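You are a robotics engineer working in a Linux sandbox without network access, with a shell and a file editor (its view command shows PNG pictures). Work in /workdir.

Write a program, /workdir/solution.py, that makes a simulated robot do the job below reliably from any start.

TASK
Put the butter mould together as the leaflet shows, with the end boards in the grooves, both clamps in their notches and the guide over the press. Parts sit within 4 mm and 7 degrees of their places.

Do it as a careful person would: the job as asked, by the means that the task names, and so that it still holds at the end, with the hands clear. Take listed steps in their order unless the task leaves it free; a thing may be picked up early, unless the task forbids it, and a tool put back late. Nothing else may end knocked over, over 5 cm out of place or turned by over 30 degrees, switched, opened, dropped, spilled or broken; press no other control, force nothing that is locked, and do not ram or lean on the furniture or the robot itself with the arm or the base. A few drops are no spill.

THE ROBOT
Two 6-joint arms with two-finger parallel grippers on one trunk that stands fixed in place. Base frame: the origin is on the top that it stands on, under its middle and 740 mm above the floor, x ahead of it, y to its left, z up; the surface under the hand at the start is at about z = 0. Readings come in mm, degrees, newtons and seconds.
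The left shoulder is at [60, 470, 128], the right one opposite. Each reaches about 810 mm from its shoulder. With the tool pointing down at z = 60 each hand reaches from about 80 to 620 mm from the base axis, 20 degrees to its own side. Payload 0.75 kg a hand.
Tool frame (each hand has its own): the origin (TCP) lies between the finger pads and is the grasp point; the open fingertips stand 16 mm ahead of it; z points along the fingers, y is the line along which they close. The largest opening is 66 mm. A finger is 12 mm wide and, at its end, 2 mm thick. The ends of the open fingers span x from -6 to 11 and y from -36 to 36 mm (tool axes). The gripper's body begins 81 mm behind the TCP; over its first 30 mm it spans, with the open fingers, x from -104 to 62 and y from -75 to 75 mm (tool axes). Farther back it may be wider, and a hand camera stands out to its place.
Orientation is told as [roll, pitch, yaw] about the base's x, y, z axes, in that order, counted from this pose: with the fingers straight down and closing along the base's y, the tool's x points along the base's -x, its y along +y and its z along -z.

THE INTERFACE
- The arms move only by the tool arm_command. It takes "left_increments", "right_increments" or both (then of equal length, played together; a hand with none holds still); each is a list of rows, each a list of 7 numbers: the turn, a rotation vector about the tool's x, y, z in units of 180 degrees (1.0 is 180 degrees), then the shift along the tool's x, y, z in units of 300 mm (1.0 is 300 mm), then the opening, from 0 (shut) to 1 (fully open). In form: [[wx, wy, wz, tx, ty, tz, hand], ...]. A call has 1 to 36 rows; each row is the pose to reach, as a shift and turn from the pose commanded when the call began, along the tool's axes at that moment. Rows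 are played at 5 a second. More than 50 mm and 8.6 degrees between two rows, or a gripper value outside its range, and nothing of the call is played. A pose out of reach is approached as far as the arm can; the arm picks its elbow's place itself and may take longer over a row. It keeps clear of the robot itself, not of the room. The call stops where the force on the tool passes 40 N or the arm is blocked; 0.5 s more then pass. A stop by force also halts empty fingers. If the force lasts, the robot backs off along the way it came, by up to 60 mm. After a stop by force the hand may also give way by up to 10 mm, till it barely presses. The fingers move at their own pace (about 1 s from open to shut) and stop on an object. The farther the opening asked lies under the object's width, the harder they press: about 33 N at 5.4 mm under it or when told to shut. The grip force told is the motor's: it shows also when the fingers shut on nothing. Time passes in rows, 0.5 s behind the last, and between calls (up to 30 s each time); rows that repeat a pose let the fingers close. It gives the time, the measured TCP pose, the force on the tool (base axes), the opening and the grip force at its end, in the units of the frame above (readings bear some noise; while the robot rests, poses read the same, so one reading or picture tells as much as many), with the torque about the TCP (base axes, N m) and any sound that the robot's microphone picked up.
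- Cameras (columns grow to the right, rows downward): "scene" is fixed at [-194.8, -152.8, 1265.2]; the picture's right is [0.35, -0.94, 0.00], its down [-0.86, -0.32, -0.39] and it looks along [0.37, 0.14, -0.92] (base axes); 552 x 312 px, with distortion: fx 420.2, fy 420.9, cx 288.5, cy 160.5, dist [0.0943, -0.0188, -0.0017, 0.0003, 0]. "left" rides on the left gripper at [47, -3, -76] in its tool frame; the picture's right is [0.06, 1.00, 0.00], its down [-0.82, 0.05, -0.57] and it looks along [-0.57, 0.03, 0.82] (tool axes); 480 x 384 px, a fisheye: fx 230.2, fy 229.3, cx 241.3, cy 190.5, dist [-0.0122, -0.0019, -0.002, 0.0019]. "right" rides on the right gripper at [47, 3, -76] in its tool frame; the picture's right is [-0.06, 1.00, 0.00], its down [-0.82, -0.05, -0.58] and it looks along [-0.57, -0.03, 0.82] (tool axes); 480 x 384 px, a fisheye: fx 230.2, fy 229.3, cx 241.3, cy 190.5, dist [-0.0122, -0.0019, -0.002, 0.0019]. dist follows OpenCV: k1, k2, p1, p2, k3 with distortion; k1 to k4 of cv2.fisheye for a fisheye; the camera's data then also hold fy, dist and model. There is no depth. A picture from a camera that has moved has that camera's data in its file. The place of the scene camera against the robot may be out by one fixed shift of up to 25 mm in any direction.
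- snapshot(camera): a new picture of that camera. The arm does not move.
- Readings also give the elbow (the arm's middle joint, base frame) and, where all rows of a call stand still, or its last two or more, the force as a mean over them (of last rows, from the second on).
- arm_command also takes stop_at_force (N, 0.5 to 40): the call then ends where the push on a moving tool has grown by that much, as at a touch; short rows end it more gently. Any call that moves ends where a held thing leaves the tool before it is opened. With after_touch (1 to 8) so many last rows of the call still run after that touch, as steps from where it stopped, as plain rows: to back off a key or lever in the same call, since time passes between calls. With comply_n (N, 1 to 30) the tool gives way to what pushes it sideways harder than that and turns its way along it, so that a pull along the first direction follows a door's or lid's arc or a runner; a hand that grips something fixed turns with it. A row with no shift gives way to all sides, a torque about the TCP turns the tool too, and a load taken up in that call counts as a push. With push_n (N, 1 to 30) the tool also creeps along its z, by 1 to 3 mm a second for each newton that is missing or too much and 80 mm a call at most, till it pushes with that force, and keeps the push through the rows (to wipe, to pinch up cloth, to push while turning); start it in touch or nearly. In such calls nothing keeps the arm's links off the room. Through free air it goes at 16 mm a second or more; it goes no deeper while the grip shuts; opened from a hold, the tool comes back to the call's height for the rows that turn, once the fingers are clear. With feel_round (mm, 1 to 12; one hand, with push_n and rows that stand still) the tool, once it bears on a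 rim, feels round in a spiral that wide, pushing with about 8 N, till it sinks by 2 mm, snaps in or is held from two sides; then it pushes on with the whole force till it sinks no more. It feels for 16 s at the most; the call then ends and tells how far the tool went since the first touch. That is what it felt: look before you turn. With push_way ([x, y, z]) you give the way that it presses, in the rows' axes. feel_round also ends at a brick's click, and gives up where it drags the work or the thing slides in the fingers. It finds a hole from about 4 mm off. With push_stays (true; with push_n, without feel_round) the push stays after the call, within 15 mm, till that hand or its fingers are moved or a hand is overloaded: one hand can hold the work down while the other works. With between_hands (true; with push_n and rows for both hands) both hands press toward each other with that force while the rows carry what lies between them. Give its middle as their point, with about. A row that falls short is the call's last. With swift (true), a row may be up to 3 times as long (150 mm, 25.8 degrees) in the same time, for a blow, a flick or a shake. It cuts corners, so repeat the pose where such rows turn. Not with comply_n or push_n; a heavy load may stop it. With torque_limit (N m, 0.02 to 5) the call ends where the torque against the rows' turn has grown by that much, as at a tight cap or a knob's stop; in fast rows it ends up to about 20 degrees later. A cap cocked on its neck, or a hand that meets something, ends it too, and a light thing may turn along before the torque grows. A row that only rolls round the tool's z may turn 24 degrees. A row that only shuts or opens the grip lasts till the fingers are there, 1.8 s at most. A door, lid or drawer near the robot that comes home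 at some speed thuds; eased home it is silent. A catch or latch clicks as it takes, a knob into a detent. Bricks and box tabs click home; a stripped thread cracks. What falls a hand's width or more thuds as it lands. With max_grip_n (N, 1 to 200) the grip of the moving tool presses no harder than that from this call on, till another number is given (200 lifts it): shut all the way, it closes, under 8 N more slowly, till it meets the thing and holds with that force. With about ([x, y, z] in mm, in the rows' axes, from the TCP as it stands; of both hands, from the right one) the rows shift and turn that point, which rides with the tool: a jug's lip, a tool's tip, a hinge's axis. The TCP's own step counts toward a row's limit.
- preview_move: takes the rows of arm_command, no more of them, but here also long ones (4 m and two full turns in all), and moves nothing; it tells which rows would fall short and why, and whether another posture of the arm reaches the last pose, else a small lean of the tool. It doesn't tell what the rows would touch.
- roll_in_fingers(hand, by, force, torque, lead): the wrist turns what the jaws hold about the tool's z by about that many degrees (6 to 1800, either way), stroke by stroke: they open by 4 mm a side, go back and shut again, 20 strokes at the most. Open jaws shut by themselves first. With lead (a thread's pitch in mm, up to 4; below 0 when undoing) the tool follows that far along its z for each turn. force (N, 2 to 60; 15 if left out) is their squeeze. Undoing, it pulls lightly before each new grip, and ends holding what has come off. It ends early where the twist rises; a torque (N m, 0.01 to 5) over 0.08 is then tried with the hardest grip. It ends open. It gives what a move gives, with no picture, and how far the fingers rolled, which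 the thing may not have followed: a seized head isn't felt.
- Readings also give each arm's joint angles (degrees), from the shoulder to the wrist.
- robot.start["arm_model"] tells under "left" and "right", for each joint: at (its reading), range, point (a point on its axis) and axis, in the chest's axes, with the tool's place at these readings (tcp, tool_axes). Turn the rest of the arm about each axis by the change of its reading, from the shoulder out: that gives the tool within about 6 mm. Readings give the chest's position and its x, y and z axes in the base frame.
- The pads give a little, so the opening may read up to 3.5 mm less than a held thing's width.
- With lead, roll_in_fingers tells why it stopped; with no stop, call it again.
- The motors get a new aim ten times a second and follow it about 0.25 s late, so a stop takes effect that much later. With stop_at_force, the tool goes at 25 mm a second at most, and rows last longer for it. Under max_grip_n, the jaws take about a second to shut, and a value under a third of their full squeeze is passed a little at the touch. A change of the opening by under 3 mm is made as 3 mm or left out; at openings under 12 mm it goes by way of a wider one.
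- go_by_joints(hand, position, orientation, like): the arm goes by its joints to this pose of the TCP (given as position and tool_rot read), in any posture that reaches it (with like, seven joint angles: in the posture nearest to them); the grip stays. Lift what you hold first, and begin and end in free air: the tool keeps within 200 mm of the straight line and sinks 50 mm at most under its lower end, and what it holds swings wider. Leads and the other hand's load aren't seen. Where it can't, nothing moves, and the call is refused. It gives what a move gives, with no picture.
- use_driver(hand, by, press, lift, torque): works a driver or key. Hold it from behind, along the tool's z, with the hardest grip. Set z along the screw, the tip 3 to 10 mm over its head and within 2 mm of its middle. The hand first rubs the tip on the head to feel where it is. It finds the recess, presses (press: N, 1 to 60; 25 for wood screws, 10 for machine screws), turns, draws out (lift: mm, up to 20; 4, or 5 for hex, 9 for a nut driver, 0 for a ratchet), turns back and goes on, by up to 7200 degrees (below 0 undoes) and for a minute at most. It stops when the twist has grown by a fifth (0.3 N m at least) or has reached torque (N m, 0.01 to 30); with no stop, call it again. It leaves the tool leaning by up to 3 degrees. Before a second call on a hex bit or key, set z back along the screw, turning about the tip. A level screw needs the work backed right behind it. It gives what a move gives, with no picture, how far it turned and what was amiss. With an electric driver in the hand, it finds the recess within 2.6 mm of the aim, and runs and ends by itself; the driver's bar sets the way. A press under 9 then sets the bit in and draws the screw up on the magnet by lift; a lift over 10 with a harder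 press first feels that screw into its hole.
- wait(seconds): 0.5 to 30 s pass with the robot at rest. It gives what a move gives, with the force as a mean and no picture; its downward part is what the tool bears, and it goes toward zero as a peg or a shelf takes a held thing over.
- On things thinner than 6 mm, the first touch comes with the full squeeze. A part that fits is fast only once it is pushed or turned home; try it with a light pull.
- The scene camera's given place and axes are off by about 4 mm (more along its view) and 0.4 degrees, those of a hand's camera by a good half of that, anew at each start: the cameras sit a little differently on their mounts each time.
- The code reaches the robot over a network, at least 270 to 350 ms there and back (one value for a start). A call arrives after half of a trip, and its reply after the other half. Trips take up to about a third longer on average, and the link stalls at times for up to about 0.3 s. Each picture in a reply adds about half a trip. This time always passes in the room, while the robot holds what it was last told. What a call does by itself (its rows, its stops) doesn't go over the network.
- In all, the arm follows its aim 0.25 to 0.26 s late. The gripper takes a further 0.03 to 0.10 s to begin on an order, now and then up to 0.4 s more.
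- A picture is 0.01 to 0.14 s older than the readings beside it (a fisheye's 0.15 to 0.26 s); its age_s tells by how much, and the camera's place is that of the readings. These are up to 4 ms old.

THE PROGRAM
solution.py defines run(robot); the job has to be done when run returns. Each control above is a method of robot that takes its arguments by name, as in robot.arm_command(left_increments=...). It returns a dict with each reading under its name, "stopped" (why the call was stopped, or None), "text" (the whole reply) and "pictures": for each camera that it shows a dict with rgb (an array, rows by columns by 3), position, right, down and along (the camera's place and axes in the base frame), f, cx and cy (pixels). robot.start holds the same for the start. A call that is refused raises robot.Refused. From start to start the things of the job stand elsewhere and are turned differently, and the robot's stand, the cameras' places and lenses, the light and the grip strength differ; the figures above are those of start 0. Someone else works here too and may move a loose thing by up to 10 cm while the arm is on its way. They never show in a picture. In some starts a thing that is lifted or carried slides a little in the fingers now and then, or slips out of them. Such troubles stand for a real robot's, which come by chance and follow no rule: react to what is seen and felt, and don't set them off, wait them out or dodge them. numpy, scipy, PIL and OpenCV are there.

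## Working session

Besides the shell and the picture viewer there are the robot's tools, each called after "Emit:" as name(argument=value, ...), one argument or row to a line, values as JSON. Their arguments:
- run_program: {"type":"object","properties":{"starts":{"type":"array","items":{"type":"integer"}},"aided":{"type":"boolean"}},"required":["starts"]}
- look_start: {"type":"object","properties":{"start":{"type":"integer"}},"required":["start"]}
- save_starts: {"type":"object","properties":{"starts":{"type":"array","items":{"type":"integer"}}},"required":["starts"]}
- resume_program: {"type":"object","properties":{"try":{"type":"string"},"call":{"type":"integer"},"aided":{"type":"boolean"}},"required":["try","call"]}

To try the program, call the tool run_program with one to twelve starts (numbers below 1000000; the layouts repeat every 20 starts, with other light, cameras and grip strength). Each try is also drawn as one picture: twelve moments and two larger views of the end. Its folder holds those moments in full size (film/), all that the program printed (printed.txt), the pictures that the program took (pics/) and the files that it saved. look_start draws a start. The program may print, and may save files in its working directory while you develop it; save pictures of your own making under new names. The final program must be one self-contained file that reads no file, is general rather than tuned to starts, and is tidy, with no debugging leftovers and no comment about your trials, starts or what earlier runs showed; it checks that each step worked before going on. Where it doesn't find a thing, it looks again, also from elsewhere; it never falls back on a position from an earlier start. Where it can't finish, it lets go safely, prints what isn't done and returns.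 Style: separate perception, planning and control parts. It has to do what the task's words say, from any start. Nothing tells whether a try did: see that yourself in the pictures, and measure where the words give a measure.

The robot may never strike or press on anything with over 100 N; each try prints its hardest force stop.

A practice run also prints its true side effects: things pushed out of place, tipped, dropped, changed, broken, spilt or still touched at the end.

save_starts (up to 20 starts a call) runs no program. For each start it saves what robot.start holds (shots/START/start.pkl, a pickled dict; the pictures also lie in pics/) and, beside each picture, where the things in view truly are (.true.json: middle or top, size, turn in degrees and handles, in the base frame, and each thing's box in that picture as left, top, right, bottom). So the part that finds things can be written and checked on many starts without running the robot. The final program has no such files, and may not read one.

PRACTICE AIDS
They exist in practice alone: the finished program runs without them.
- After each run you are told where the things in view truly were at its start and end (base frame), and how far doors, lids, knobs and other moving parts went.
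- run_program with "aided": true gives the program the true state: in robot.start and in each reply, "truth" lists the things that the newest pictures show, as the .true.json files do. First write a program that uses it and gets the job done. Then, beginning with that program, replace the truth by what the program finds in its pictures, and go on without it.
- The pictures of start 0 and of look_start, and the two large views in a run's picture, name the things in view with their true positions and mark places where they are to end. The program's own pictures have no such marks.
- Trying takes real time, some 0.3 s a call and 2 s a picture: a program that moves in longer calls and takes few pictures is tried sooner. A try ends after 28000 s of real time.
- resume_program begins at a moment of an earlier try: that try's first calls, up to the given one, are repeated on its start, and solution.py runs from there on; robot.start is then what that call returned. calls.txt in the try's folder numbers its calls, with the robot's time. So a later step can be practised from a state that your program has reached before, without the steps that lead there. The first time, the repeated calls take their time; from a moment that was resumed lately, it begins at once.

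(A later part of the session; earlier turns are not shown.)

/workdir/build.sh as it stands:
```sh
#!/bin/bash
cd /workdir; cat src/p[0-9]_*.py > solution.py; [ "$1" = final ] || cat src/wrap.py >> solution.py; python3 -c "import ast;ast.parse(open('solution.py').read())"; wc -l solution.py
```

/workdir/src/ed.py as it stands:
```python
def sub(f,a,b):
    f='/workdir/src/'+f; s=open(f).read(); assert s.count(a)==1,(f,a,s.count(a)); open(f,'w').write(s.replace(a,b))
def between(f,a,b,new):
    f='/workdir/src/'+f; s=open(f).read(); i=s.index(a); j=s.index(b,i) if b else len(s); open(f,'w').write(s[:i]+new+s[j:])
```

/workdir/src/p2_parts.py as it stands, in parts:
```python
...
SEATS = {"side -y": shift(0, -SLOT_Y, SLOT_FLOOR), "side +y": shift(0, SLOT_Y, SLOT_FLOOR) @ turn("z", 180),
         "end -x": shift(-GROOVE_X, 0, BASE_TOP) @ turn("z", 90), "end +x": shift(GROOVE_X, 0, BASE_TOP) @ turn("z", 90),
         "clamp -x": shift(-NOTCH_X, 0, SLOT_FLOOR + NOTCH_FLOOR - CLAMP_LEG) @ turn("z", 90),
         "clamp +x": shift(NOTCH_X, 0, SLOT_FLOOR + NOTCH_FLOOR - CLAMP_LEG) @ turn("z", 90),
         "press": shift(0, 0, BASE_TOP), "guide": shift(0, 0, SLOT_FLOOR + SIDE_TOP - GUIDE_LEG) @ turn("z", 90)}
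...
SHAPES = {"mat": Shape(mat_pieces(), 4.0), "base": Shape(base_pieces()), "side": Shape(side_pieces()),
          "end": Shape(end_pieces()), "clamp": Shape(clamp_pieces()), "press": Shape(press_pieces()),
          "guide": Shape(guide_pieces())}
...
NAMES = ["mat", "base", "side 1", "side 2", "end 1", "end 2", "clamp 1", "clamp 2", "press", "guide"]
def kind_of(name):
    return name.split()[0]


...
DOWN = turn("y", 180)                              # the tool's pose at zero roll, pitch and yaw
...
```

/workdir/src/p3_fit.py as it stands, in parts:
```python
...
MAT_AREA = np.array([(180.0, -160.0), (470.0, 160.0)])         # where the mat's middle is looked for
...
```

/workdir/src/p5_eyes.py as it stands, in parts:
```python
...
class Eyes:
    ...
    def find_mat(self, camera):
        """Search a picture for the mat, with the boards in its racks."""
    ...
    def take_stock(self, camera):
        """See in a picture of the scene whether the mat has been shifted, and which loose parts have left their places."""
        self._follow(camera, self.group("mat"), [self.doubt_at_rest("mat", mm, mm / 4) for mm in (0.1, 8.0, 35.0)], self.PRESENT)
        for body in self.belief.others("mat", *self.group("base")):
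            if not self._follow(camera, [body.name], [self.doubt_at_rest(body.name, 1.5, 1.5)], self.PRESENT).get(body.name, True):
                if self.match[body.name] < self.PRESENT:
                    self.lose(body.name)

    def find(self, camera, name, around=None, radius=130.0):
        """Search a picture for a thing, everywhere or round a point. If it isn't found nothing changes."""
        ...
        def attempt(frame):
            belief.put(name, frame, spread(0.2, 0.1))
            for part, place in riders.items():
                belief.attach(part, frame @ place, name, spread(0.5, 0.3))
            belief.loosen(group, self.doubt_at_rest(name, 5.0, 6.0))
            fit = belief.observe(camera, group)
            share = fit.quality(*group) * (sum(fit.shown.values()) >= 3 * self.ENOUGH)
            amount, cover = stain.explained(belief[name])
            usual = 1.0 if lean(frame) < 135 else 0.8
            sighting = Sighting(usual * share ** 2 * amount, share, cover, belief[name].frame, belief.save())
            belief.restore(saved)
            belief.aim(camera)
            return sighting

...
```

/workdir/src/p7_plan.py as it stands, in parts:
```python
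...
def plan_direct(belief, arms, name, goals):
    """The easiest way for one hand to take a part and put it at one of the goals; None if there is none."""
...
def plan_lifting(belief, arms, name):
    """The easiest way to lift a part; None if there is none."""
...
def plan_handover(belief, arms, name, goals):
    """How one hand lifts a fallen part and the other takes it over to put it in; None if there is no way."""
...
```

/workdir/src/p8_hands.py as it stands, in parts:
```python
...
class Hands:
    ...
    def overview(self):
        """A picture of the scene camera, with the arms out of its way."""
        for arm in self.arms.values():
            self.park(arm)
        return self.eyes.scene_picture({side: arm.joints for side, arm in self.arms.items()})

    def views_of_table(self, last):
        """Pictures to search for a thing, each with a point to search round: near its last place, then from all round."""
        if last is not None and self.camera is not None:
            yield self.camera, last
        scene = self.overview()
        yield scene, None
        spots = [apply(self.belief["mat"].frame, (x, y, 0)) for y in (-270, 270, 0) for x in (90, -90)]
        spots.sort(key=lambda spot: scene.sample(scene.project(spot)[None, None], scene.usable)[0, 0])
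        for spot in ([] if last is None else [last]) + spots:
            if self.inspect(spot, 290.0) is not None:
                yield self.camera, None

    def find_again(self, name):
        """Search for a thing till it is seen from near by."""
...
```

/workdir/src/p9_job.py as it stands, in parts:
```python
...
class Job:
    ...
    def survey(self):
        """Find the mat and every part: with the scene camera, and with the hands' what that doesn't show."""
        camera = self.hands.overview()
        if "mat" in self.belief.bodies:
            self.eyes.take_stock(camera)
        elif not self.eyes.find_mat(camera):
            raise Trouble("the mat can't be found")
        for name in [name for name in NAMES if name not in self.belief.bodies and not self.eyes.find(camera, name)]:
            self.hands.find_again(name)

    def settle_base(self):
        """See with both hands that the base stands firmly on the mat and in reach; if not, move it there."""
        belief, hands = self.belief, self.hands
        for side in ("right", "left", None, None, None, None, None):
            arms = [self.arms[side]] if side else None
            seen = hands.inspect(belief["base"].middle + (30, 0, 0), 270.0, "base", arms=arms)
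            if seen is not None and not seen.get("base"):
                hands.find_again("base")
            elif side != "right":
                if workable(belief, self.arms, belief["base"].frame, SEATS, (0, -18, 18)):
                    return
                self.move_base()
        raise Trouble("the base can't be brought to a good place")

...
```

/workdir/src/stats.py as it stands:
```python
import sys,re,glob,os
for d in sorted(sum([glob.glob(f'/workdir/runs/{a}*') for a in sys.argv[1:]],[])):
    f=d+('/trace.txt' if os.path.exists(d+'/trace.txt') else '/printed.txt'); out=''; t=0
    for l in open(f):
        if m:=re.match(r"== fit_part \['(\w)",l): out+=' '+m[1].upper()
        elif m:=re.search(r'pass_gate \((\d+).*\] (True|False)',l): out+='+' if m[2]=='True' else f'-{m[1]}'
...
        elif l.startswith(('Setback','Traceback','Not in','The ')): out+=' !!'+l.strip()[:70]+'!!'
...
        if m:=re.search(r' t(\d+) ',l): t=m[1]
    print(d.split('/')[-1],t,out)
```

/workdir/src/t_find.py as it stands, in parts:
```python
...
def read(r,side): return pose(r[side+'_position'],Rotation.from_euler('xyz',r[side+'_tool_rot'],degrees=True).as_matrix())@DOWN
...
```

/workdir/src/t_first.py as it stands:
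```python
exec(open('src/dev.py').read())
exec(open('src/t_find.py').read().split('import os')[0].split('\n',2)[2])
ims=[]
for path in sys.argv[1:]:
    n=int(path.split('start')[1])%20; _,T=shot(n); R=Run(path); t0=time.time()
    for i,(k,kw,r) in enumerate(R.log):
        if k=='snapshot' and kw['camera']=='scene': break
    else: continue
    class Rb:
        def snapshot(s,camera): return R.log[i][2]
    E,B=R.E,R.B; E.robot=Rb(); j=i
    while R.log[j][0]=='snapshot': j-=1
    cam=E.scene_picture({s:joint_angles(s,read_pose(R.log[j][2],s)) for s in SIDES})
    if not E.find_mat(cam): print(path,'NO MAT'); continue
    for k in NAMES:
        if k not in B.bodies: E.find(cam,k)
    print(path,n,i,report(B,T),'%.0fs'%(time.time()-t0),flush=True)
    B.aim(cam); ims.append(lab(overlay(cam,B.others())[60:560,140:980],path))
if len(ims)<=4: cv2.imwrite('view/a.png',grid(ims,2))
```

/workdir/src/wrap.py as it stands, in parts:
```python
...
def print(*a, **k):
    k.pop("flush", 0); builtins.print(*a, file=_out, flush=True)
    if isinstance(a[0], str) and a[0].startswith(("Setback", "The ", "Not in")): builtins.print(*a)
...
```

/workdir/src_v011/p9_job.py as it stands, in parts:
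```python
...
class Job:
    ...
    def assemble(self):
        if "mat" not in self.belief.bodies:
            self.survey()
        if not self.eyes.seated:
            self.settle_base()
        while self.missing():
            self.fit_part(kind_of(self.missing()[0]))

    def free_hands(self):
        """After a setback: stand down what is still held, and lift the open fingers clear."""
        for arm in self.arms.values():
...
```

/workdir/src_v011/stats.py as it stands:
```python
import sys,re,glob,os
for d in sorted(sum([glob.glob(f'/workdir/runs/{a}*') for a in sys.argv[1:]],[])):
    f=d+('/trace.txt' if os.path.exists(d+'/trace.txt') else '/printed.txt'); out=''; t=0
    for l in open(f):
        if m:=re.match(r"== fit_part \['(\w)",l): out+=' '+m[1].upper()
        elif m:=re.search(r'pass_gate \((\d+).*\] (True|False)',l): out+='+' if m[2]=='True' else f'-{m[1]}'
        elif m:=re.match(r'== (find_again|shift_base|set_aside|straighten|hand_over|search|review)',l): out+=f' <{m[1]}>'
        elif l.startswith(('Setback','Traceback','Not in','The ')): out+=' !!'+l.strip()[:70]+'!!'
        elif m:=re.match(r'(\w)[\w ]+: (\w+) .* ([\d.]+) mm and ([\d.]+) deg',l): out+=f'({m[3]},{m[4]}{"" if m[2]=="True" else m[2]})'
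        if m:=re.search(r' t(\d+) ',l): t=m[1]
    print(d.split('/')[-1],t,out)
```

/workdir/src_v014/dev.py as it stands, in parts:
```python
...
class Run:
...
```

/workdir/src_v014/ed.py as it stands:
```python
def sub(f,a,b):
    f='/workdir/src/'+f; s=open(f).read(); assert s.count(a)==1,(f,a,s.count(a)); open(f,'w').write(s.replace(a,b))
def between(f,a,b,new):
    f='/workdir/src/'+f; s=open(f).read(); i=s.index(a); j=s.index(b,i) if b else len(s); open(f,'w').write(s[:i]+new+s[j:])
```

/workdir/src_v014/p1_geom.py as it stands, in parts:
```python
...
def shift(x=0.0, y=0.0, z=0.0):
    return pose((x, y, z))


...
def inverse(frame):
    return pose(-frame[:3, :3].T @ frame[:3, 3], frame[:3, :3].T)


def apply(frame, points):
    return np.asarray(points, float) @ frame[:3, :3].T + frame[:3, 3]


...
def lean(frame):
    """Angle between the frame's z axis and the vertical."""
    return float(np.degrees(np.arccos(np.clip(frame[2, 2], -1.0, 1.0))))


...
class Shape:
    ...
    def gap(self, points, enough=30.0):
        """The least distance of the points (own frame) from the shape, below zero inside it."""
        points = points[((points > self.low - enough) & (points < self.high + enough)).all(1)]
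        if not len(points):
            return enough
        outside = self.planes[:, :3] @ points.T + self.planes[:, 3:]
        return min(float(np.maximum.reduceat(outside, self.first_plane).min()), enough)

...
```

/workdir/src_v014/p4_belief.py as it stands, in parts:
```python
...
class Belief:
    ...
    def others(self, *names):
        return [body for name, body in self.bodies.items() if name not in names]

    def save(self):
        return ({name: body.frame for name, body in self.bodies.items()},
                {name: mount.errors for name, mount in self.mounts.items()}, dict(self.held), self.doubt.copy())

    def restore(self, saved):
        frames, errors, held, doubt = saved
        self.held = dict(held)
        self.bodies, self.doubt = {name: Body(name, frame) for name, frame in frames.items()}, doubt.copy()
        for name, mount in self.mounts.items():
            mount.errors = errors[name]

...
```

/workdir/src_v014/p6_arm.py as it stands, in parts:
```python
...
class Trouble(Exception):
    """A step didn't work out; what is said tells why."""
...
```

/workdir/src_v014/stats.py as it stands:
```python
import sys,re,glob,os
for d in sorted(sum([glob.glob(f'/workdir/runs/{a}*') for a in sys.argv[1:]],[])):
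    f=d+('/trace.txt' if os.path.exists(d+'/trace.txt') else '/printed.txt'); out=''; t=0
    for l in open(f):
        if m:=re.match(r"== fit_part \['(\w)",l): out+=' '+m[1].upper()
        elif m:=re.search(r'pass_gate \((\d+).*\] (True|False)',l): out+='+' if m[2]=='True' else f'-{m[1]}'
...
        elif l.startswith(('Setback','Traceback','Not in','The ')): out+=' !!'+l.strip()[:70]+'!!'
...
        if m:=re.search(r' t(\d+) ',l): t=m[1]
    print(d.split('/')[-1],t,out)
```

```bash
cd /workdir; export OMP_NUM_THREADS=1; python3 - <<'EOF'
exec(open('src/ed.py').read())
sub('p5_eyes.py','''            usual = 1.0 if lean(frame) < 135 else 0.8
''','''            usual = np.interp(lean(belief[name].frame), (10, 30, 130, 140), (1.0, 0.78, 0.78, 0.62))
''')
sub('p8_hands.py','''        spots = [apply(self.belief["mat"].frame, (x, y, 0)) for y in (-270, 270, 0) for x in (90, -90)]
''','''        mat = self.belief["mat"].frame if "mat" in self.belief.bodies else shift(*MAT_AREA.mean(0))
        spots = [apply(mat, (x, y, 0)) for y in (-270, 270, 0) for x in (90, -90)]
''')
between('p9_job.py','        camera = self.hands.overview()\n','    def settle_base','''        if "mat" not in self.belief.bodies:
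            if not any(self.eyes.find_mat(camera) for camera, _ in self.hands.views_of_table()):
                raise Trouble("the mat can't be found")
        camera = self.hands.overview()
        self.eyes.take_stock(camera)
        for name in [name for name in NAMES if name not in self.belief.bodies and not self.eyes.find(camera, name)]:
            self.hands.find_again(name)

''')
sub('p8_hands.py','def views_of_table(self, last):','def views_of_table(self, last=None):')
EOF
(timeout 570 python3 src/t_first.py 014_start70 014_start71 014_start72 014_start73 014_start74 014_start76 014_start77 014_start78 013_start69 013_start62 013_start65 013_start66 > /tmp/p1.txt 2>&1 &) ; timeout 570 python3 src/t_first.py 012_start60 012_start67 012_start68 011_start41 011_start43 011_start55 011_start59 009_start4 015_start21 015_start22 015_start25 015_start27; sleep 15; cat /tmp/p1.txt; cat src/t_fall.py
```

```text
012_start60 0 3 mat[5. 5.] 0.7 b:2/1 c:2/0 c:5/1 p:7/1 g:2/0 16s
012_start67 7 3 mat[-28.  -7.] -0.4 b:6/-0 c:5/-4 c:1/-0 p:3/4 g:1/1 18s
012_start68 8 3 mat[-19. -23.] 0.0 b:1/0 c:6/2 c:6/1 p:6/1 g:1/1 15s
011_start41 1 3 mat[ 19. -22.] -0.2 b:1/0 c:2/0 c:1/-1 p:5/0 g:2/-1 15s
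011_start43 3 3 mat[-14.   2.] 0.8 b:2/0 c:3/0 c:2/1 p:2/1 g:1/1 13s
011_start55 15 3 mat[8. 2.] -0.2 b:1/0 c:0/-1 c:1/0 p:12/-0 g:6/-2 17s
011_start59 19 3 mat[-6.  5.] 0.4 b:0/-0 c:1/-0 c:4/3 p:5/1 g:1/-0 19s
009_start4 4 3 mat[-12.   1.] 0.3 b:2/1 c:3/-0 c:3/-0 p:4/1 g:1/0 15s
015_start21 1 3 mat[-7. -7.] -0.1 b:1/0 c:5/-0 c:2/0 p:3/1 g:5/0 14s
015_start22 2 3 mat[3. 4.] 0.5 b:1/0 c:3/-0 c:1/1 p:3/2 g:1/0 16s
015_start25 5 3 mat[-4. -2.] -0.1 b:1/-0 c:3/-2 c:1/-1 p:3/3 g:1/1 22s
015_start27 7 3 mat[ 7. -0.] -0.2 b:4/-1 c:12/1 c:12/0 p:-- g:1/0 24s
014_start70 10 3 mat[-11.  -6.] -0.3 b:8/-0 c:9/-5 c:-- p:4/-10 g:-- 20s
014_start71 11 3 mat[  4. -22.] -0.5 b:1/-0 c:0/-1 c:3/-5 p:2/0 g:1/0 15s
014_start72 12 3 mat[-1.  3.] 0.3 b:1/1 c:6/1 c:4/-0 p:2/-0 g:3/-1 16s
014_start73 13 3 mat[ 6. -8.] 0.3 b:2/-0 c:2/1 c:3/0 p:6/1 g:1/1 15s
014_start74 14 3 mat[-5. -2.] 0.0 b:2/-0 c:-- c:-- p:8/3 g:2/2 13s
014_start76 16 3 mat[-4. -3.] 0.4 b:1/1 c:7/1 c:4/0 p:11/2 g:3/-0 16s
014_start77 17 3 mat[15.  1.] -0.4 b:1/0 c:3/3 c:2/0 p:11/0 g:2/-1 17s
014_start78 18 3 mat[12. -5.] 0.4 b:1/0 c:2/-1 c:2/0 p:5/1 g:1/0 14s
013_start69 9 3 mat[ -8. -23.] 0.8 b:6/0 c:5/1 c:1/-0 p:6/1 g:2/0 14s
013_start62 2 3 mat[-8. -1.] 0.5 b:3/0 c:7/1 c:5/0 p:2/1 g:2/-0 17s
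013_start65 5 3 mat[-2. 18.] 0.1 b:1/-0 c:7/-0 c:4/0 p:4/-2 g:1/1 18s
013_start66 6 3 mat[-17.  -4.] 0.4 b:1/-0 c:0/-1 c:2/-1 p:2/2 g:2/0 18s
exec(open('src/dev.py').read())
import os
def last_state(path):
    R=Run(path); B,E=R.B,R.E; B.restore(R.views[-1][1]); i=max(i for i,(k,kw,r) in enumerate(R.log) if k=='snapshot' and kw['camera']=='scene')
    class Rb:
        def snapshot(s,camera): return R.log[i][2]
    E.robot=Rb(); r=[r for k,_,r in R.log[:i] if k!='snapshot'][-1]
    c=E.scene_picture({s:joint_angles(s,read_pose(r,s)) for s in SIDES}); return R,c,R.things(i)
def err(B,n,things,G):
    b=B[n]; p=apply(G@b.frame,(0,0,b.shape.high[2]/2)); t=min((t for t in things if KIND.get(t['name'])==b.kind),key=lambda t:np.linalg.norm(t['centre']-p))
    return 'd%.0f lean %.0f/%d'%(np.linalg.norm(t['centre']-p),lean(b.frame),t['tilt'])
if __name__=='__main__':
  ims=[]
  for path in sys.argv[1:]:
    R,c,things=last_state(path); B,E=R.B,R.E
    m=[t for t in R.things(0) if KIND.get(t['name'])=='mat'][0]; G=lambda: shift(*m['centre'][:2])@turn('z',wrap(m['yaw']+90,180))@inverse(shift(*B['mat'].frame[:2,3])@turn('z',heading(B['mat'].frame)))
    E.take_stock(c); lost=[n for n in NAMES if n not in B.bodies]; print(path,'lost',lost)
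    for rnd in range(2):
      out=''
      for n in lost:
        B.bodies.pop(n,None); t0=time.time(); ok=E.find(c,n); out+=' | %s %s %.0fs'%(n,'q%.2f '%E.match[n]+err(B,n,things,G()) if ok else '--',time.time()-t0)
      print(out,flush=True)
    B.aim(c); x,y=c.project(np.array([300.,0,0])).astype(int); im=overlay(c,B.others(),3)
    ims.append(lab(cv2.resize(np.pad(im,((450,450),(450,450),(0,0)))[3*y+450-330:3*y+450+330,3*x+450-390:3*x+450+390],None,fx=.9,fy=.9,interpolation=cv2.INTER_AREA),path))
    pickle.dump(B.save(),open(f'/tmp/{path}.pkl','wb'))
  cv2.imwrite(os.environ.get('OUT','view/a.png'),grid(ims,2))
```

```bash
cd /workdir; export OMP_NUM_THREADS=1; python3 - <<'EOF'
exec(open('src/ed.py').read())
between('p9_job.py','        if "mat" not in self.belief.bodies:\n','        for name in [name','''        camera = self.hands.overview()
        if "mat" in self.belief.bodies:
            self.eyes.take_stock(camera)
        elif not any(self.eyes.find_mat(view) for view, _ in self.hands.views_of_table()):
            raise Trouble("the mat can't be found")
''')
EOF
(OUT=view/b.png python3 src/t_fall.py 015_start21 015_start22 > /tmp/p1.txt 2>&1 &); python3 src/t_fall.py 015_start25 015_start27; sleep 5; cat /tmp/p1.txt
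cat > src/t_plan2.py <<'EOF'
exec(open('src/dev.py').read())
for path in sys.argv[1:]:
    R=Run(path); B=R.B; B.restore(pickle.load(open(f'/tmp/{path}.pkl','rb'))); arms=R.job.arms; A=list(arms.values())
    for name in NAMES[2:]:
        if name not in B.bodies: continue
        t0=time.time(); k=kind_of(name)
        goals={s:B['base'].frame@SEATS[s] for s in SEATS if kind_of(s)==k}
        keep=B.save()
        for o in B.others('mat','base',name):   # ignore parts lying on the mould
            if SHAPES['base'].gap(apply(inverse(B['base'].frame)@o.frame,o.shape.skin))<5: del B.bodies[o.name]
        p=plan_direct(B,A,name,goals); how='direct'
        if not p and lean(B[name].frame)>15: p=plan_handover(B,A,name,goals); how='handover'
        if not p: p=plan_lifting(B,A,name); how='lifting'
        g=p.lifting if p else None
        print(path,name,'lean %.0f'%lean(B[name].frame),apply(inverse(B['mat'].frame),B[name].middle).round(), how if p else 'NONE', (g.arm.side,g.width,g.opening,'slant %.0f'%lean(B[name].frame@g.hold@DOWN),apply(g.hold,(0,0,16)).round()) if p else '','%.1fs'%(time.time()-t0),flush=True)
        B.restore(keep)
EOF
python3 src/t_plan2.py 015_start21 015_start22 015_start25 015_start27
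```

```text
015_start25 lost ['side 1', 'side 2', 'end 1', 'end 2', 'clamp 1', 'press', 'guide']
 | side 1 -- 5s | side 2 -- 5s | end 1 q0.98 d1 lean 0/0 3s | end 2 q0.96 d1 lean 1/0 2s | clamp 1 q0.99 d1 lean 90/90 2s | press -- 5s | guide q0.92 d2 lean 86/90 5s
 | side 1 q0.60 d13 lean 17/0 4s | side 2 q0.71 d78 lean 4/0 4s | end 1 q0.99 d1 lean 0/0 3s | end 2 q0.97 d1 lean 1/0 3s | clamp 1 q0.99 d1 lean 90/90 2s | press -- 3s | guide q0.92 d1 lean 87/90 6s
015_start27 lost ['side 1', 'side 2', 'end 1', 'end 2', 'clamp 1', 'clamp 2', 'press', 'guide']
 | side 1 q0.58 d251 lean 90/0 8s | side 2 q0.86 d8 lean 102/103 7s | end 1 q0.87 d2 lean 1/0 4s | end 2 -- 4s | clamp 1 -- 4s | clamp 2 -- 4s | press -- 5s | guide q0.79 d1 lean 0/0 7s
 | side 1 q0.59 d255 lean 90/0 5s | side 2 q0.63 d27 lean 91/103 7s | end 1 q0.87 d2 lean 1/0 4s | end 2 q0.60 d125 lean 0/0 3s | clamp 1 -- 4s | clamp 2 -- 3s | press -- 5s | guide q0.79 d0 lean 0/0 8s
015_start21 lost ['side 1', 'side 2', 'end 1', 'end 2', 'clamp 1', 'press', 'guide']
 | side 1 q0.79 d7 lean 83/90 5s | side 2 q0.90 d7 lean 1/0 5s | end 1 q0.99 d2 lean 11/12 3s | end 2 q0.80 d222 lean 0/0 3s | clamp 1 q0.93 d1 lean 0/0 2s | press q0.92 d7 lean 6/7 5s | guide q0.92 d3 lean 42/43 7s
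 | side 1 q0.89 d11 lean 95/90 6s | side 2 q0.90 d10 lean 1/0 5s | end 1 q0.99 d2 lean 11/12 3s | end 2 -- 3s | clamp 1 q0.93 d1 lean 0/0 2s | press q0.91 d8 lean 7/7 5s | guide q0.86 d8 lean 3/43 6s
015_start22 lost ['side 1', 'side 2', 'end 1', 'end 2', 'clamp 1', 'press', 'guide']
 | side 1 q0.92 d3 lean 1/0 5s | side 2 q0.88 d3 lean 1/0 4s | end 1 q0.88 d2 lean 87/78 3s | end 2 q0.91 d5 lean 90/90 3s | clamp 1 q0.99 d1 lean 90/90 2s | press q0.93 d5 lean 2/0 3s | guide q0.88 d1 lean 0/0 5s
 | side 1 q0.93 d3 lean 1/0 4s | side 2 q0.89 d3 lean 1/0 5s | end 1 q0.98 d2 lean 79/78 2s | end 2 q0.90 d4 lean 94/90 2s | clamp 1 q0.98 d1 lean 92/90 2s | press q0.92 d11 lean 1/0 3s | guide q0.88 d1 lean 0/0 4s
015_start21 side 1 lean 95 [-61. 214.  26.] handover ('left', 5.5, 16.5, 'slant 22', array([87., -6., 76.])) 0.5s
015_start21 side 2 lean 1 [-26.  69.  63.] direct ('left', 14.0, 54.0, 'slant 7', array([ 0.,  0., 42.])) 0.0s
015_start21 end 1 lean 11 [ -99. -241.   44.] direct ('right', 10.0, 50.0, 'slant 12', array([ 7.,  0., 36.])) 0.1s
015_start21 clamp 1 lean 0 [  69. -214.   31.] direct ('right', 14.0, 54.0, 'slant 0', array([ 0.,  0., 29.])) 0.0s
015_start21 clamp 2 lean 0 [  -4. -303.   19.] direct ('right', 14.0, 54.0, 'slant 0', array([ 0.,  0., 29.])) 0.0s
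015_start21 press lean 7 [ 50. 194.  61.] direct ('left', 28.0, 66.0, 'slant 1', array([ 0.,  0., 76.])) 0.2s
015_start21 guide lean 3 [ 87. -77.  22.] direct ('right', 48.0, 66.0, 'slant 4', array([ 0.,  0., 15.])) 0.2s
015_start22 side 1 lean 1 [-57. 242.  47.] direct ('left', 14.0, 54.0, 'slant 1', array([ 0.,  0., 42.])) 0.0s
015_start22 side 2 lean 1 [-67. 163.  52.] direct ('left', 14.0, 54.0, 'slant 1', array([ 0.,  0., 42.])) 0.0s
015_start22 end 1 lean 79 [ -87. -189.   28.] handover ('right', 65.0, 66.0, 'slant 15', array([-27.,  -4.,  33.])) 1.1s
015_start22 end 2 lean 94 [-160. -154.   13.] handover ('right', 65.0, 66.0, 'slant 7', array([13., -6., 33.])) 0.7s
015_start22 clamp 1 lean 92 [  22. -325.    7.] handover ('right', 18.0, 29.0, 'slant 2', array([36., -6., 29.])) 0.3s
015_start22 clamp 2 lean 5 [ 111. -289.   25.] direct ('right', 14.0, 54.0, 'slant 5', array([ 0.,  0., 29.])) 0.1s
015_start22 press lean 1 [ 68. 127.  52.] direct ('left', 28.0, 66.0, 'slant 7', array([ 0.,  0., 76.])) 0.3s
015_start22 guide lean 0 [107.   1.  24.] direct ('right', 48.0, 66.0, 'slant 6', array([ 0.,  0., 15.])) 0.2s
015_start25 side 1 lean 17 [-56. 139.  50.] direct ('left', 14.0, 54.0, 'slant 17', array([ 0.,  0., 42.])) 0.0s
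015_start25 side 2 lean 4 [11. 93. 48.] direct ('left', 14.0, 38.0, 'slant 4', array([ 0.,  0., 42.])) 0.0s
015_start25 end 1 lean 0 [-102. -235.   44.] direct ('right', 10.0, 50.0, 'slant 6', array([ 7.,  0., 36.])) 0.2s
015_start25 end 2 lean 1 [ -86. -126.   44.] direct ('right', 10.0, 50.0, 'slant 7', array([-7.,  0., 36.])) 0.2s
015_start25 clamp 1 lean 90 [  52. -161.   18.] handover ('right', 18.0, 29.0, 'slant 0', array([-28.,  -6.,  29.])) 0.3s
015_start25 clamp 2 lean 6 [ -17. -300.   24.] direct ('right', 14.0, 54.0, 'slant 6', array([ 0.,  0., 29.])) 0.1s
015_start25 guide lean 87 [136.  66.  34.] handover ('left', 16.0, 56.0, 'slant 8', array([37., -6., 20.])) 0.4s
015_start27 side 1 lean 90 [100. 438.   7.] handover ('left', 5.5, 16.5, 'slant 0', array([87.,  6., 78.])) 0.2s
015_start27 side 2 lean 91 [-54. 157.  23.] handover ('left', 5.5, 16.5, 'slant 2', array([87.,  6., 78.])) 0.3s
015_start27 end 1 lean 1 [-101. -234.   44.] direct ('right', 10.0, 50.0, 'slant 5', array([ 0.,  0., 36.])) 0.2s
015_start27 end 2 lean 0 [-112. -359.   33.] direct ('right', 10.0, 50.0, 'slant 12', array([ 0.,  0., 37.])) 0.2s
015_start27 guide lean 0 [ 49. -32.  25.] direct ('right', 48.0, 66.0, 'slant 6', array([ 0.,  0., 15.])) 0.2s
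```

```bash
cd /workdir; ./build.sh
```

```text
2484 solution.py
```

Emit:
run_program(
  starts=[70,76,71,74],
  aided=true,
)

```text
start 70: the program ran to its end; ended at 867 s after 362 calls; force stops 0; side effects: none; picture: runs/016_start70/film.png
truly, at the start (base frame, mm): butter mould base middle [233.0, -15.0, 22.0], turned 22.0 degrees; long mould side middle [289.0, 154.0, 48.0], turned 178.0 degrees; mould end board middle [231.0, -179.0, 44.0], turned -92.0 degrees; mould clamp middle [304.0, -335.0, 7.0], turned -135.0 degrees; long mould side middle [292.0, 229.0, 48.0], turned -2.0 degrees; mould end board middle [229.0, -244.0, 44.0], turned -92.0 degrees; mould clamp middle [431.0, -304.0, 25.0], turned -144.0 degrees; butter press middle [455.0, 168.0, 61.0], turned -88.0 degrees; press guide middle [441.0, 56.0, 25.0], turned 78.0 degrees; butter mould board middle [338.0, -13.0, 12.0], turned -92.0 degrees; butter mould leaflet middle [650.0, 66.0, 133.0], turned -95.0 degrees; cake board middle [390.0, 138.0, -207.0], turned 0.0 degrees
truly, at the end (base frame, mm): butter mould base middle [270.0, -14.0, 23.0], turned -9.0 degrees; long mould side middle [276.0, 27.0, 63.0], turned 171.0 degrees; mould end board middle [210.0, -6.0, 68.0], turned -9.0 degrees; mould clamp middle [194.0, -3.0, 91.0], turned -8.0 degrees; long mould side middle [263.0, -56.0, 63.0], turned -9.0 degrees; mould end board middle [329.0, -24.0, 68.0], turned 171.0 degrees; mould clamp middle [346.0, -26.0, 91.0], turned -9.0 degrees; butter press middle [270.0, -14.0, 85.0], turned -9.0 degrees; press guide middle [268.0, -14.0, 102.0], turned -9.0 degrees
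The mould is put together.

start 76: the program ran to its end; ended at 778 s after 332 calls; force stops 0; side effects: none; picture: runs/016_start76/film.png
truly, at the start (base frame, mm): butter mould base middle [244.0, 50.0, 23.0], turned 58.0 degrees; long mould side middle [282.0, 207.0, 48.0], turned 178.0 degrees; mould end board middle [228.0, -127.0, 44.0], turned -92.0 degrees; mould clamp middle [339.0, -244.0, 25.0], turned -143.0 degrees; long mould side middle [285.0, 282.0, 48.0], turned -2.0 degrees; mould end board middle [226.0, -192.0, 44.0], turned -92.0 degrees; mould clamp middle [223.0, -262.0, 14.0], turned 61.0 degrees; butter press middle [473.0, 329.0, 58.0], turned -157.0 degrees; press guide middle [408.0, 93.0, 25.0], turned 177.0 degrees; butter mould board middle [333.0, 40.0, 12.0], turned -92.0 degrees; butter mould leaflet middle [663.0, -6.0, 133.0], turned -100.0 degrees
truly, at the end (base frame, mm): butter mould base middle [272.0, 2.0, 23.0], turned 18.0 degrees; long mould side middle [259.0, 42.0, 63.0], turned -162.0 degrees; mould end board middle [214.0, -18.0, 68.0], turned 18.0 degrees; mould clamp middle [345.0, 25.0, 91.0], turned 18.0 degrees; long mould side middle [285.0, -39.0, 63.0], turned 18.0 degrees; mould end board middle [330.0, 19.0, 68.0], turned -162.0 degrees; mould clamp middle [198.0, -22.0, 91.0], turned -162.0 degrees; butter press middle [271.0, 1.0, 85.0], turned -162.0 degrees; press guide middle [272.0, 2.0, 102.0], turned -162.0 degrees
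The mould is put together.

start 71: the program ran to its end; ended at 789 s after 328 calls; force stops 0; side effects: none; picture: runs/016_start71/film.png
truly, at the start (base frame, mm): butter mould base middle [195.0, -73.0, 21.0], turned -10.0 degrees; long mould side middle [294.0, 157.0, 48.0], turned 179.0 degrees; mould end board middle [242.0, -177.0, 44.0], turned -91.0 degrees; mould clamp middle [229.0, 57.0, 25.0], turned -108.0 degrees; long mould side middle [296.0, 232.0, 48.0], turned -1.0 degrees; mould end board middle [241.0, -242.0, 44.0], turned -91.0 degrees; mould clamp middle [462.0, -150.0, 30.0], turned -179.0 degrees; butter press middle [440.0, 177.0, 61.0], turned -81.0 degrees; press guide middle [396.0, -2.0, 25.0], turned -30.0 degrees; butter mould board middle [346.0, -9.0, 12.0], turned -91.0 degrees; butter mould leaflet middle [660.0, -20.0, 133.0], turned -101.0 degrees
truly, at the end (base frame, mm): butter mould base middle [280.0, -56.0, 23.0], turned -21.0 degrees; long mould side middle [294.0, -16.0, 63.0], turned 160.0 degrees; mould end board middle [223.0, -34.0, 68.0], turned -20.0 degrees; mould clamp middle [207.0, -29.0, 91.0], turned -21.0 degrees; long mould side middle [265.0, -95.0, 63.0], turned -20.0 degrees; mould end board middle [336.0, -77.0, 68.0], turned 160.0 degrees; mould clamp middle [351.0, -83.0, 91.0], turned 160.0 degrees; butter press middle [281.0, -55.0, 85.0], turned -20.0 degrees; press guide middle [281.0, -55.0, 102.0], turned -20.0 degrees
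The mould is put together.

start 74: the program ran to its end; ended at 790 s after 326 calls; force stops 0; side effects: none; picture: runs/016_start74/film.png
truly, at the start (base frame, mm): butter mould base middle [196.0, 13.0, 21.0], turned 90.0 degrees; long mould side middle [286.0, 144.0, 48.0], turned -180.0 degrees; mould end board middle [242.0, -191.0, 44.0], turned -90.0 degrees; mould clamp middle [368.0, -282.0, 25.0], turned 121.0 degrees; long mould side middle [286.0, 219.0, 48.0], turned 0.0 degrees; mould end board middle [242.0, -256.0, 44.0], turned -90.0 degrees; mould clamp middle [467.0, -305.0, 25.0], turned -170.0 degrees; butter press middle [451.0, 164.0, 61.0], turned -86.0 degrees; press guide middle [394.0, -1.0, 25.0], turned -173.0 degrees; butter mould board middle [341.0, -21.0, 12.0], turned -90.0 degrees; butter mould leaflet middle [621.0, -100.0, 133.0], turned -91.0 degrees
truly, at the end (base frame, mm): butter mould base middle [245.0, -22.0, 23.0], turned 89.0 degrees; long mould side middle [203.0, -22.0, 63.0], turned -91.0 degrees; mould end board middle [244.0, -83.0, 68.0], turned -91.0 degrees; mould clamp middle [245.0, 55.0, 91.0], turned -91.0 degrees; long mould side middle [287.0, -23.0, 63.0], turned 89.0 degrees; mould end board middle [245.0, 38.0, 68.0], turned 89.0 degrees; mould clamp middle [243.0, -100.0, 91.0], turned 89.0 degrees; butter press middle [244.0, -22.0, 85.0], turned -90.0 degrees; press guide middle [244.0, -23.0, 102.0], turned 89.0 degrees
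The mould is put together.
```

View /workdir/runs/016_start71/film.png

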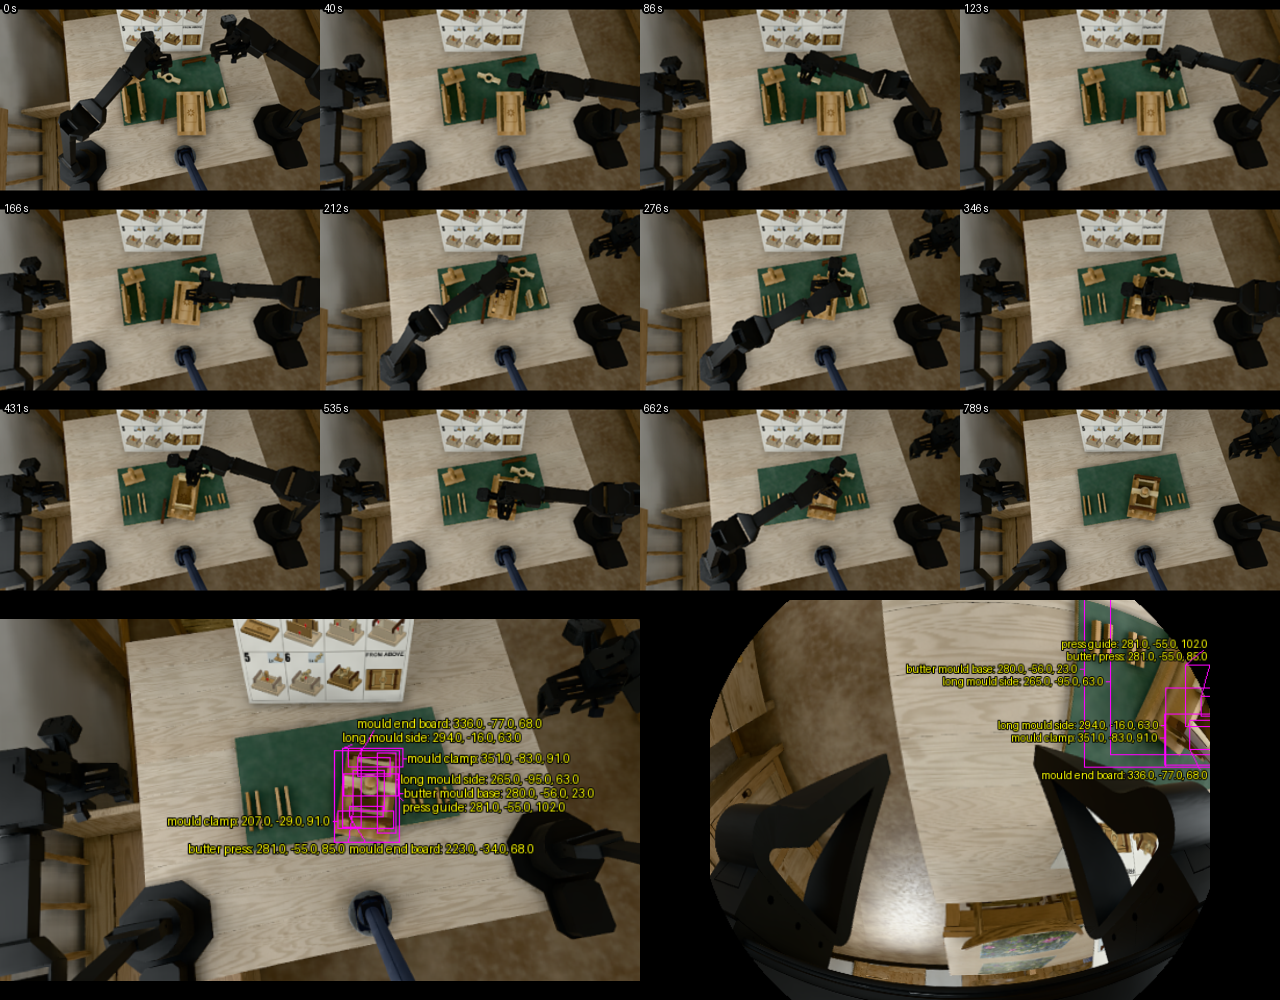

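```bash
cd /workdir; python3 src/stats.py 016; grep -h "^==\|Setback" runs/016_start70/trace.txt | cut -c1-150
```

```text
016_start70 857  <find_again> <find_again> <shift_base> S+(s8) S-9+(s10) E+(e9)(s13)(s14) E+(e15)(s9)(s8) C <hand_over>+-8+(c1)(c6) C++(c3) P+(p-0)(p6) G++(g30)(s4)(s7)(e5)(e10)(c9)(c16)(p8)(g22) !!The mould is put together.!!
016_start71 783  <set_aside> <shift_base> S+(s10) S+(s13) E+(e5)(s9)(s9) E+(e8)(s9)(s10) C++(c4) C++(c3) P+(p5) G++(g34)(s5)(s3)(e-1)(e5)(c13)(c17)(p4)(g33)(e4) !!The mould is put together.!!
016_start74 782  <find_again> <find_again> <shift_base> S+(s8) S+(s9) E+(e8)(s9)(s10) E+(e8)(s11)(s10) C++(c2)(c-1)(c7) C++(c2)(c15) P+(p1)(p3) G++(g39)(s9)(s1)(e4)(e11)(c-4)(c10)(p4)(g26)(s1)(c7) !!The mould is put together.!!
016_start76 771  <shift_base> S+(s10) S+(s9) E+(e9)(s10)(s11) E+(e8)(s8)(s10) C <hand_over>++(c2)(c6) C++(c0)(c15) P+(p5) G++(g35)(s3)(s2)(e-0)(e5)(c7)(c16)(p7)(g20)(s2)(e7) !!The mould is put together.!!
== find base scene #4 True 3s q0.60 [-103.2    0.    24.6] lean 2 [1.9 5.6 1.8] 2.2/1
== find clamp 1 scene #4 True 4s q0.89 [ -19.  -316.5    6. ] lean 80 [ 4.   6.3 -1.1] 79.7/90
== find clamp 2 scene #4 False 3s 
== find press scene #4 True 5s q0.88 [112.9 187.5  61.7] lean 0 [ 2.3  2.4 -0. ] 0.1/0
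== find guide scene #4 False 10s 
== find_again ['clamp 2']
== find clamp 2 scene #5 False 2s 
== find clamp 2 right #7 False 1s 
== find clamp 2 right #9 False 1s 
== find clamp 2 right #11 True 2s q0.98 [ 105.7 -287.2   23.3] lean 5 [ 2.6  0.3 -1.9] 4.5/5
== find_again ['guide']
== find guide scene #15 False 7s 
== find guide right #17 True 5s q0.96 [103.   77.   22.7] lean 1 [ 2.6  4.3 -2.4] 0.8/0
== move_base []
== shift_base []
== take ['base']
== fit_part ['side']
== take ['side 1']
== fit_part ['side']
== take ['side 2']
== fit_part ['end']
== take ['end 1']
== fit_part ['end']
== take ['end 2']
== fit_part ['clamp']
== take ['clamp 1']
== hand_over ['clamp 1']
== fit_part ['clamp']
== take ['clamp 2']
== fit_part ['press']
== take ['press']
== fit_part ['guide']
== take ['guide']
```

```bash
cd /workdir; grep -l "left the tool" runs/*/trace.txt runs/*/printed.txt 2>/dev/null; for f in $(grep -l "left the tool" runs/*/trace.txt); do echo $f; grep -B5 -A3 "left the tool" $f | cut -c1-330 | head -24; done; cat src/slips.py | head -30; cat src/stats.py
```

```text
runs/014_start72/trace.txt
runs/010_start21/printed.txt
runs/010_start35/printed.txt
runs/014_start72/printed.txt
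runs/014_start72/trace.txt
    #254 l n1 at[423.4 132.5 103.1] miss[ 0.5  0.4 -0.1][-0.  -0.1  0.2] F[ 1.  -0.2  3.7] w66.0
    #255 opening 0 -> 26.8 f24.1 at[423.5 132.5 101. ]
    #256 l n6 at[422.6 133.7 127.4] miss[-1.   1.1 -5.6][ 0.4  0.3 -0. ] F[ 1.7 -1.  -6.2] w26.8
  #257 v70 t607 l 0.6s d[ 0.  -0.1  0.2]   |press <7:0.88 8:0.89>  hold [ 3.4  1.  89.7] [  -0.1  -12.  -164.9]
   TEXT time: 611.2 | left_position: [413.4, 110.9, 224.4] | left_tool_rot: [0.8, -10.3, -83.7] | left_wrist_force: [0.1, -0.1, -0.3] | left_moment: [0.08, 0.11, -0.06] | left_grip_width: 0.0 | left_gripper_force: 18.9 | left_joint angles: [43.0, 24.3, 0.0, 57.4, 6.1, 90.0, -40.2] | left_elbow: [189.9, 349.0, 377.0] | right_posi
Setback: the left arm was stopped: stopped in row 10 (left hand): the held thing left the tool; the commanded pose is now the measured one
    #259 opening 0 -> 0.0 f19.1 at[410.8 116.3 226.9]
    #261 opening 11 -> 11.0 f0.0 at[411.1 116.2 226.6]
    #262 l n7 at[411.7 116.3 271.5] miss[ 0.6  0.1 -3.1][0.4 0.2 0.2] F[-8.6  7.6 -6.4] w11.0
import sys,re,glob
for f in sorted(sum([glob.glob(f'/workdir/runs/{a}*/*[de].txt') for a in sys.argv[1:]],[])):
    out=[];last=None;held=0;t0=None;n=0
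    for l in open(f):
        m=re.search(r' t(\d+) .*\|(\w+ ?\d?) <[^|]*hold \[(.*?)\] \[(.*?)\]',l)
        if 'opening 0 ->' in l and last is None: n+=1
        if re.search(r'opening [1-9]',l): last=None
        if 'left the tool' in l and l.startswith('Setback'): out.append(f'OUT({last and last[1]} after t{last and last[0]})'); last=None
        if m:
            t,name=int(m[1]),m[2]; p=[float(x) for x in m[3].split()]; r=[float(x) for x in m[4].split()]
            if last and last[1]==name:
                held+=t-last[0]
                if abs(p[2]-last[2][2])>2.5 or abs(r[1]-last[3][1])>3.2: out.append(f't{t} {name} dz{p[2]-last[2][2]:.0f} dx{p[0]-last[2][0]:.0f} dp{r[1]-last[3][1]:.0f}')
            last=(t,name,p,r)
    print(f.split('/')[-2],'grips',n,'held',held,out)
import sys,re,glob,os
for d in sorted(sum([glob.glob(f'/workdir/runs/{a}*') for a in sys.argv[1:]],[])):
    f=d+('/trace.txt' if os.path.exists(d+'/trace.txt') else '/printed.txt'); out=''; t=0
    for l in open(f):
        if m:=re.match(r"== fit_part \['(\w)",l): out+=' '+m[1].upper()
        elif m:=re.search(r'pass_gate \((\d+).*\] (True|False)',l): out+='+' if m[2]=='True' else f'-{m[1]}'
        elif m:=re.match(r'== (find_again|shift_base|set_aside|straighten|hand_over|search|put_right)',l): out+=f' <{m[1]}>'
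        elif l.startswith(('Setback','Traceback','Not in','The ')): out+=' !!'+l.strip()[:70]+'!!'
        elif m:=re.match(r'(\w)[\w ]+: examined .* margin (\S+)',l): out+=f'({m[1]}{m[2]})'
        if m:=re.search(r' t(\d+) ',l): t=m[1]
    print(d.split('/')[-1],t,out)
```

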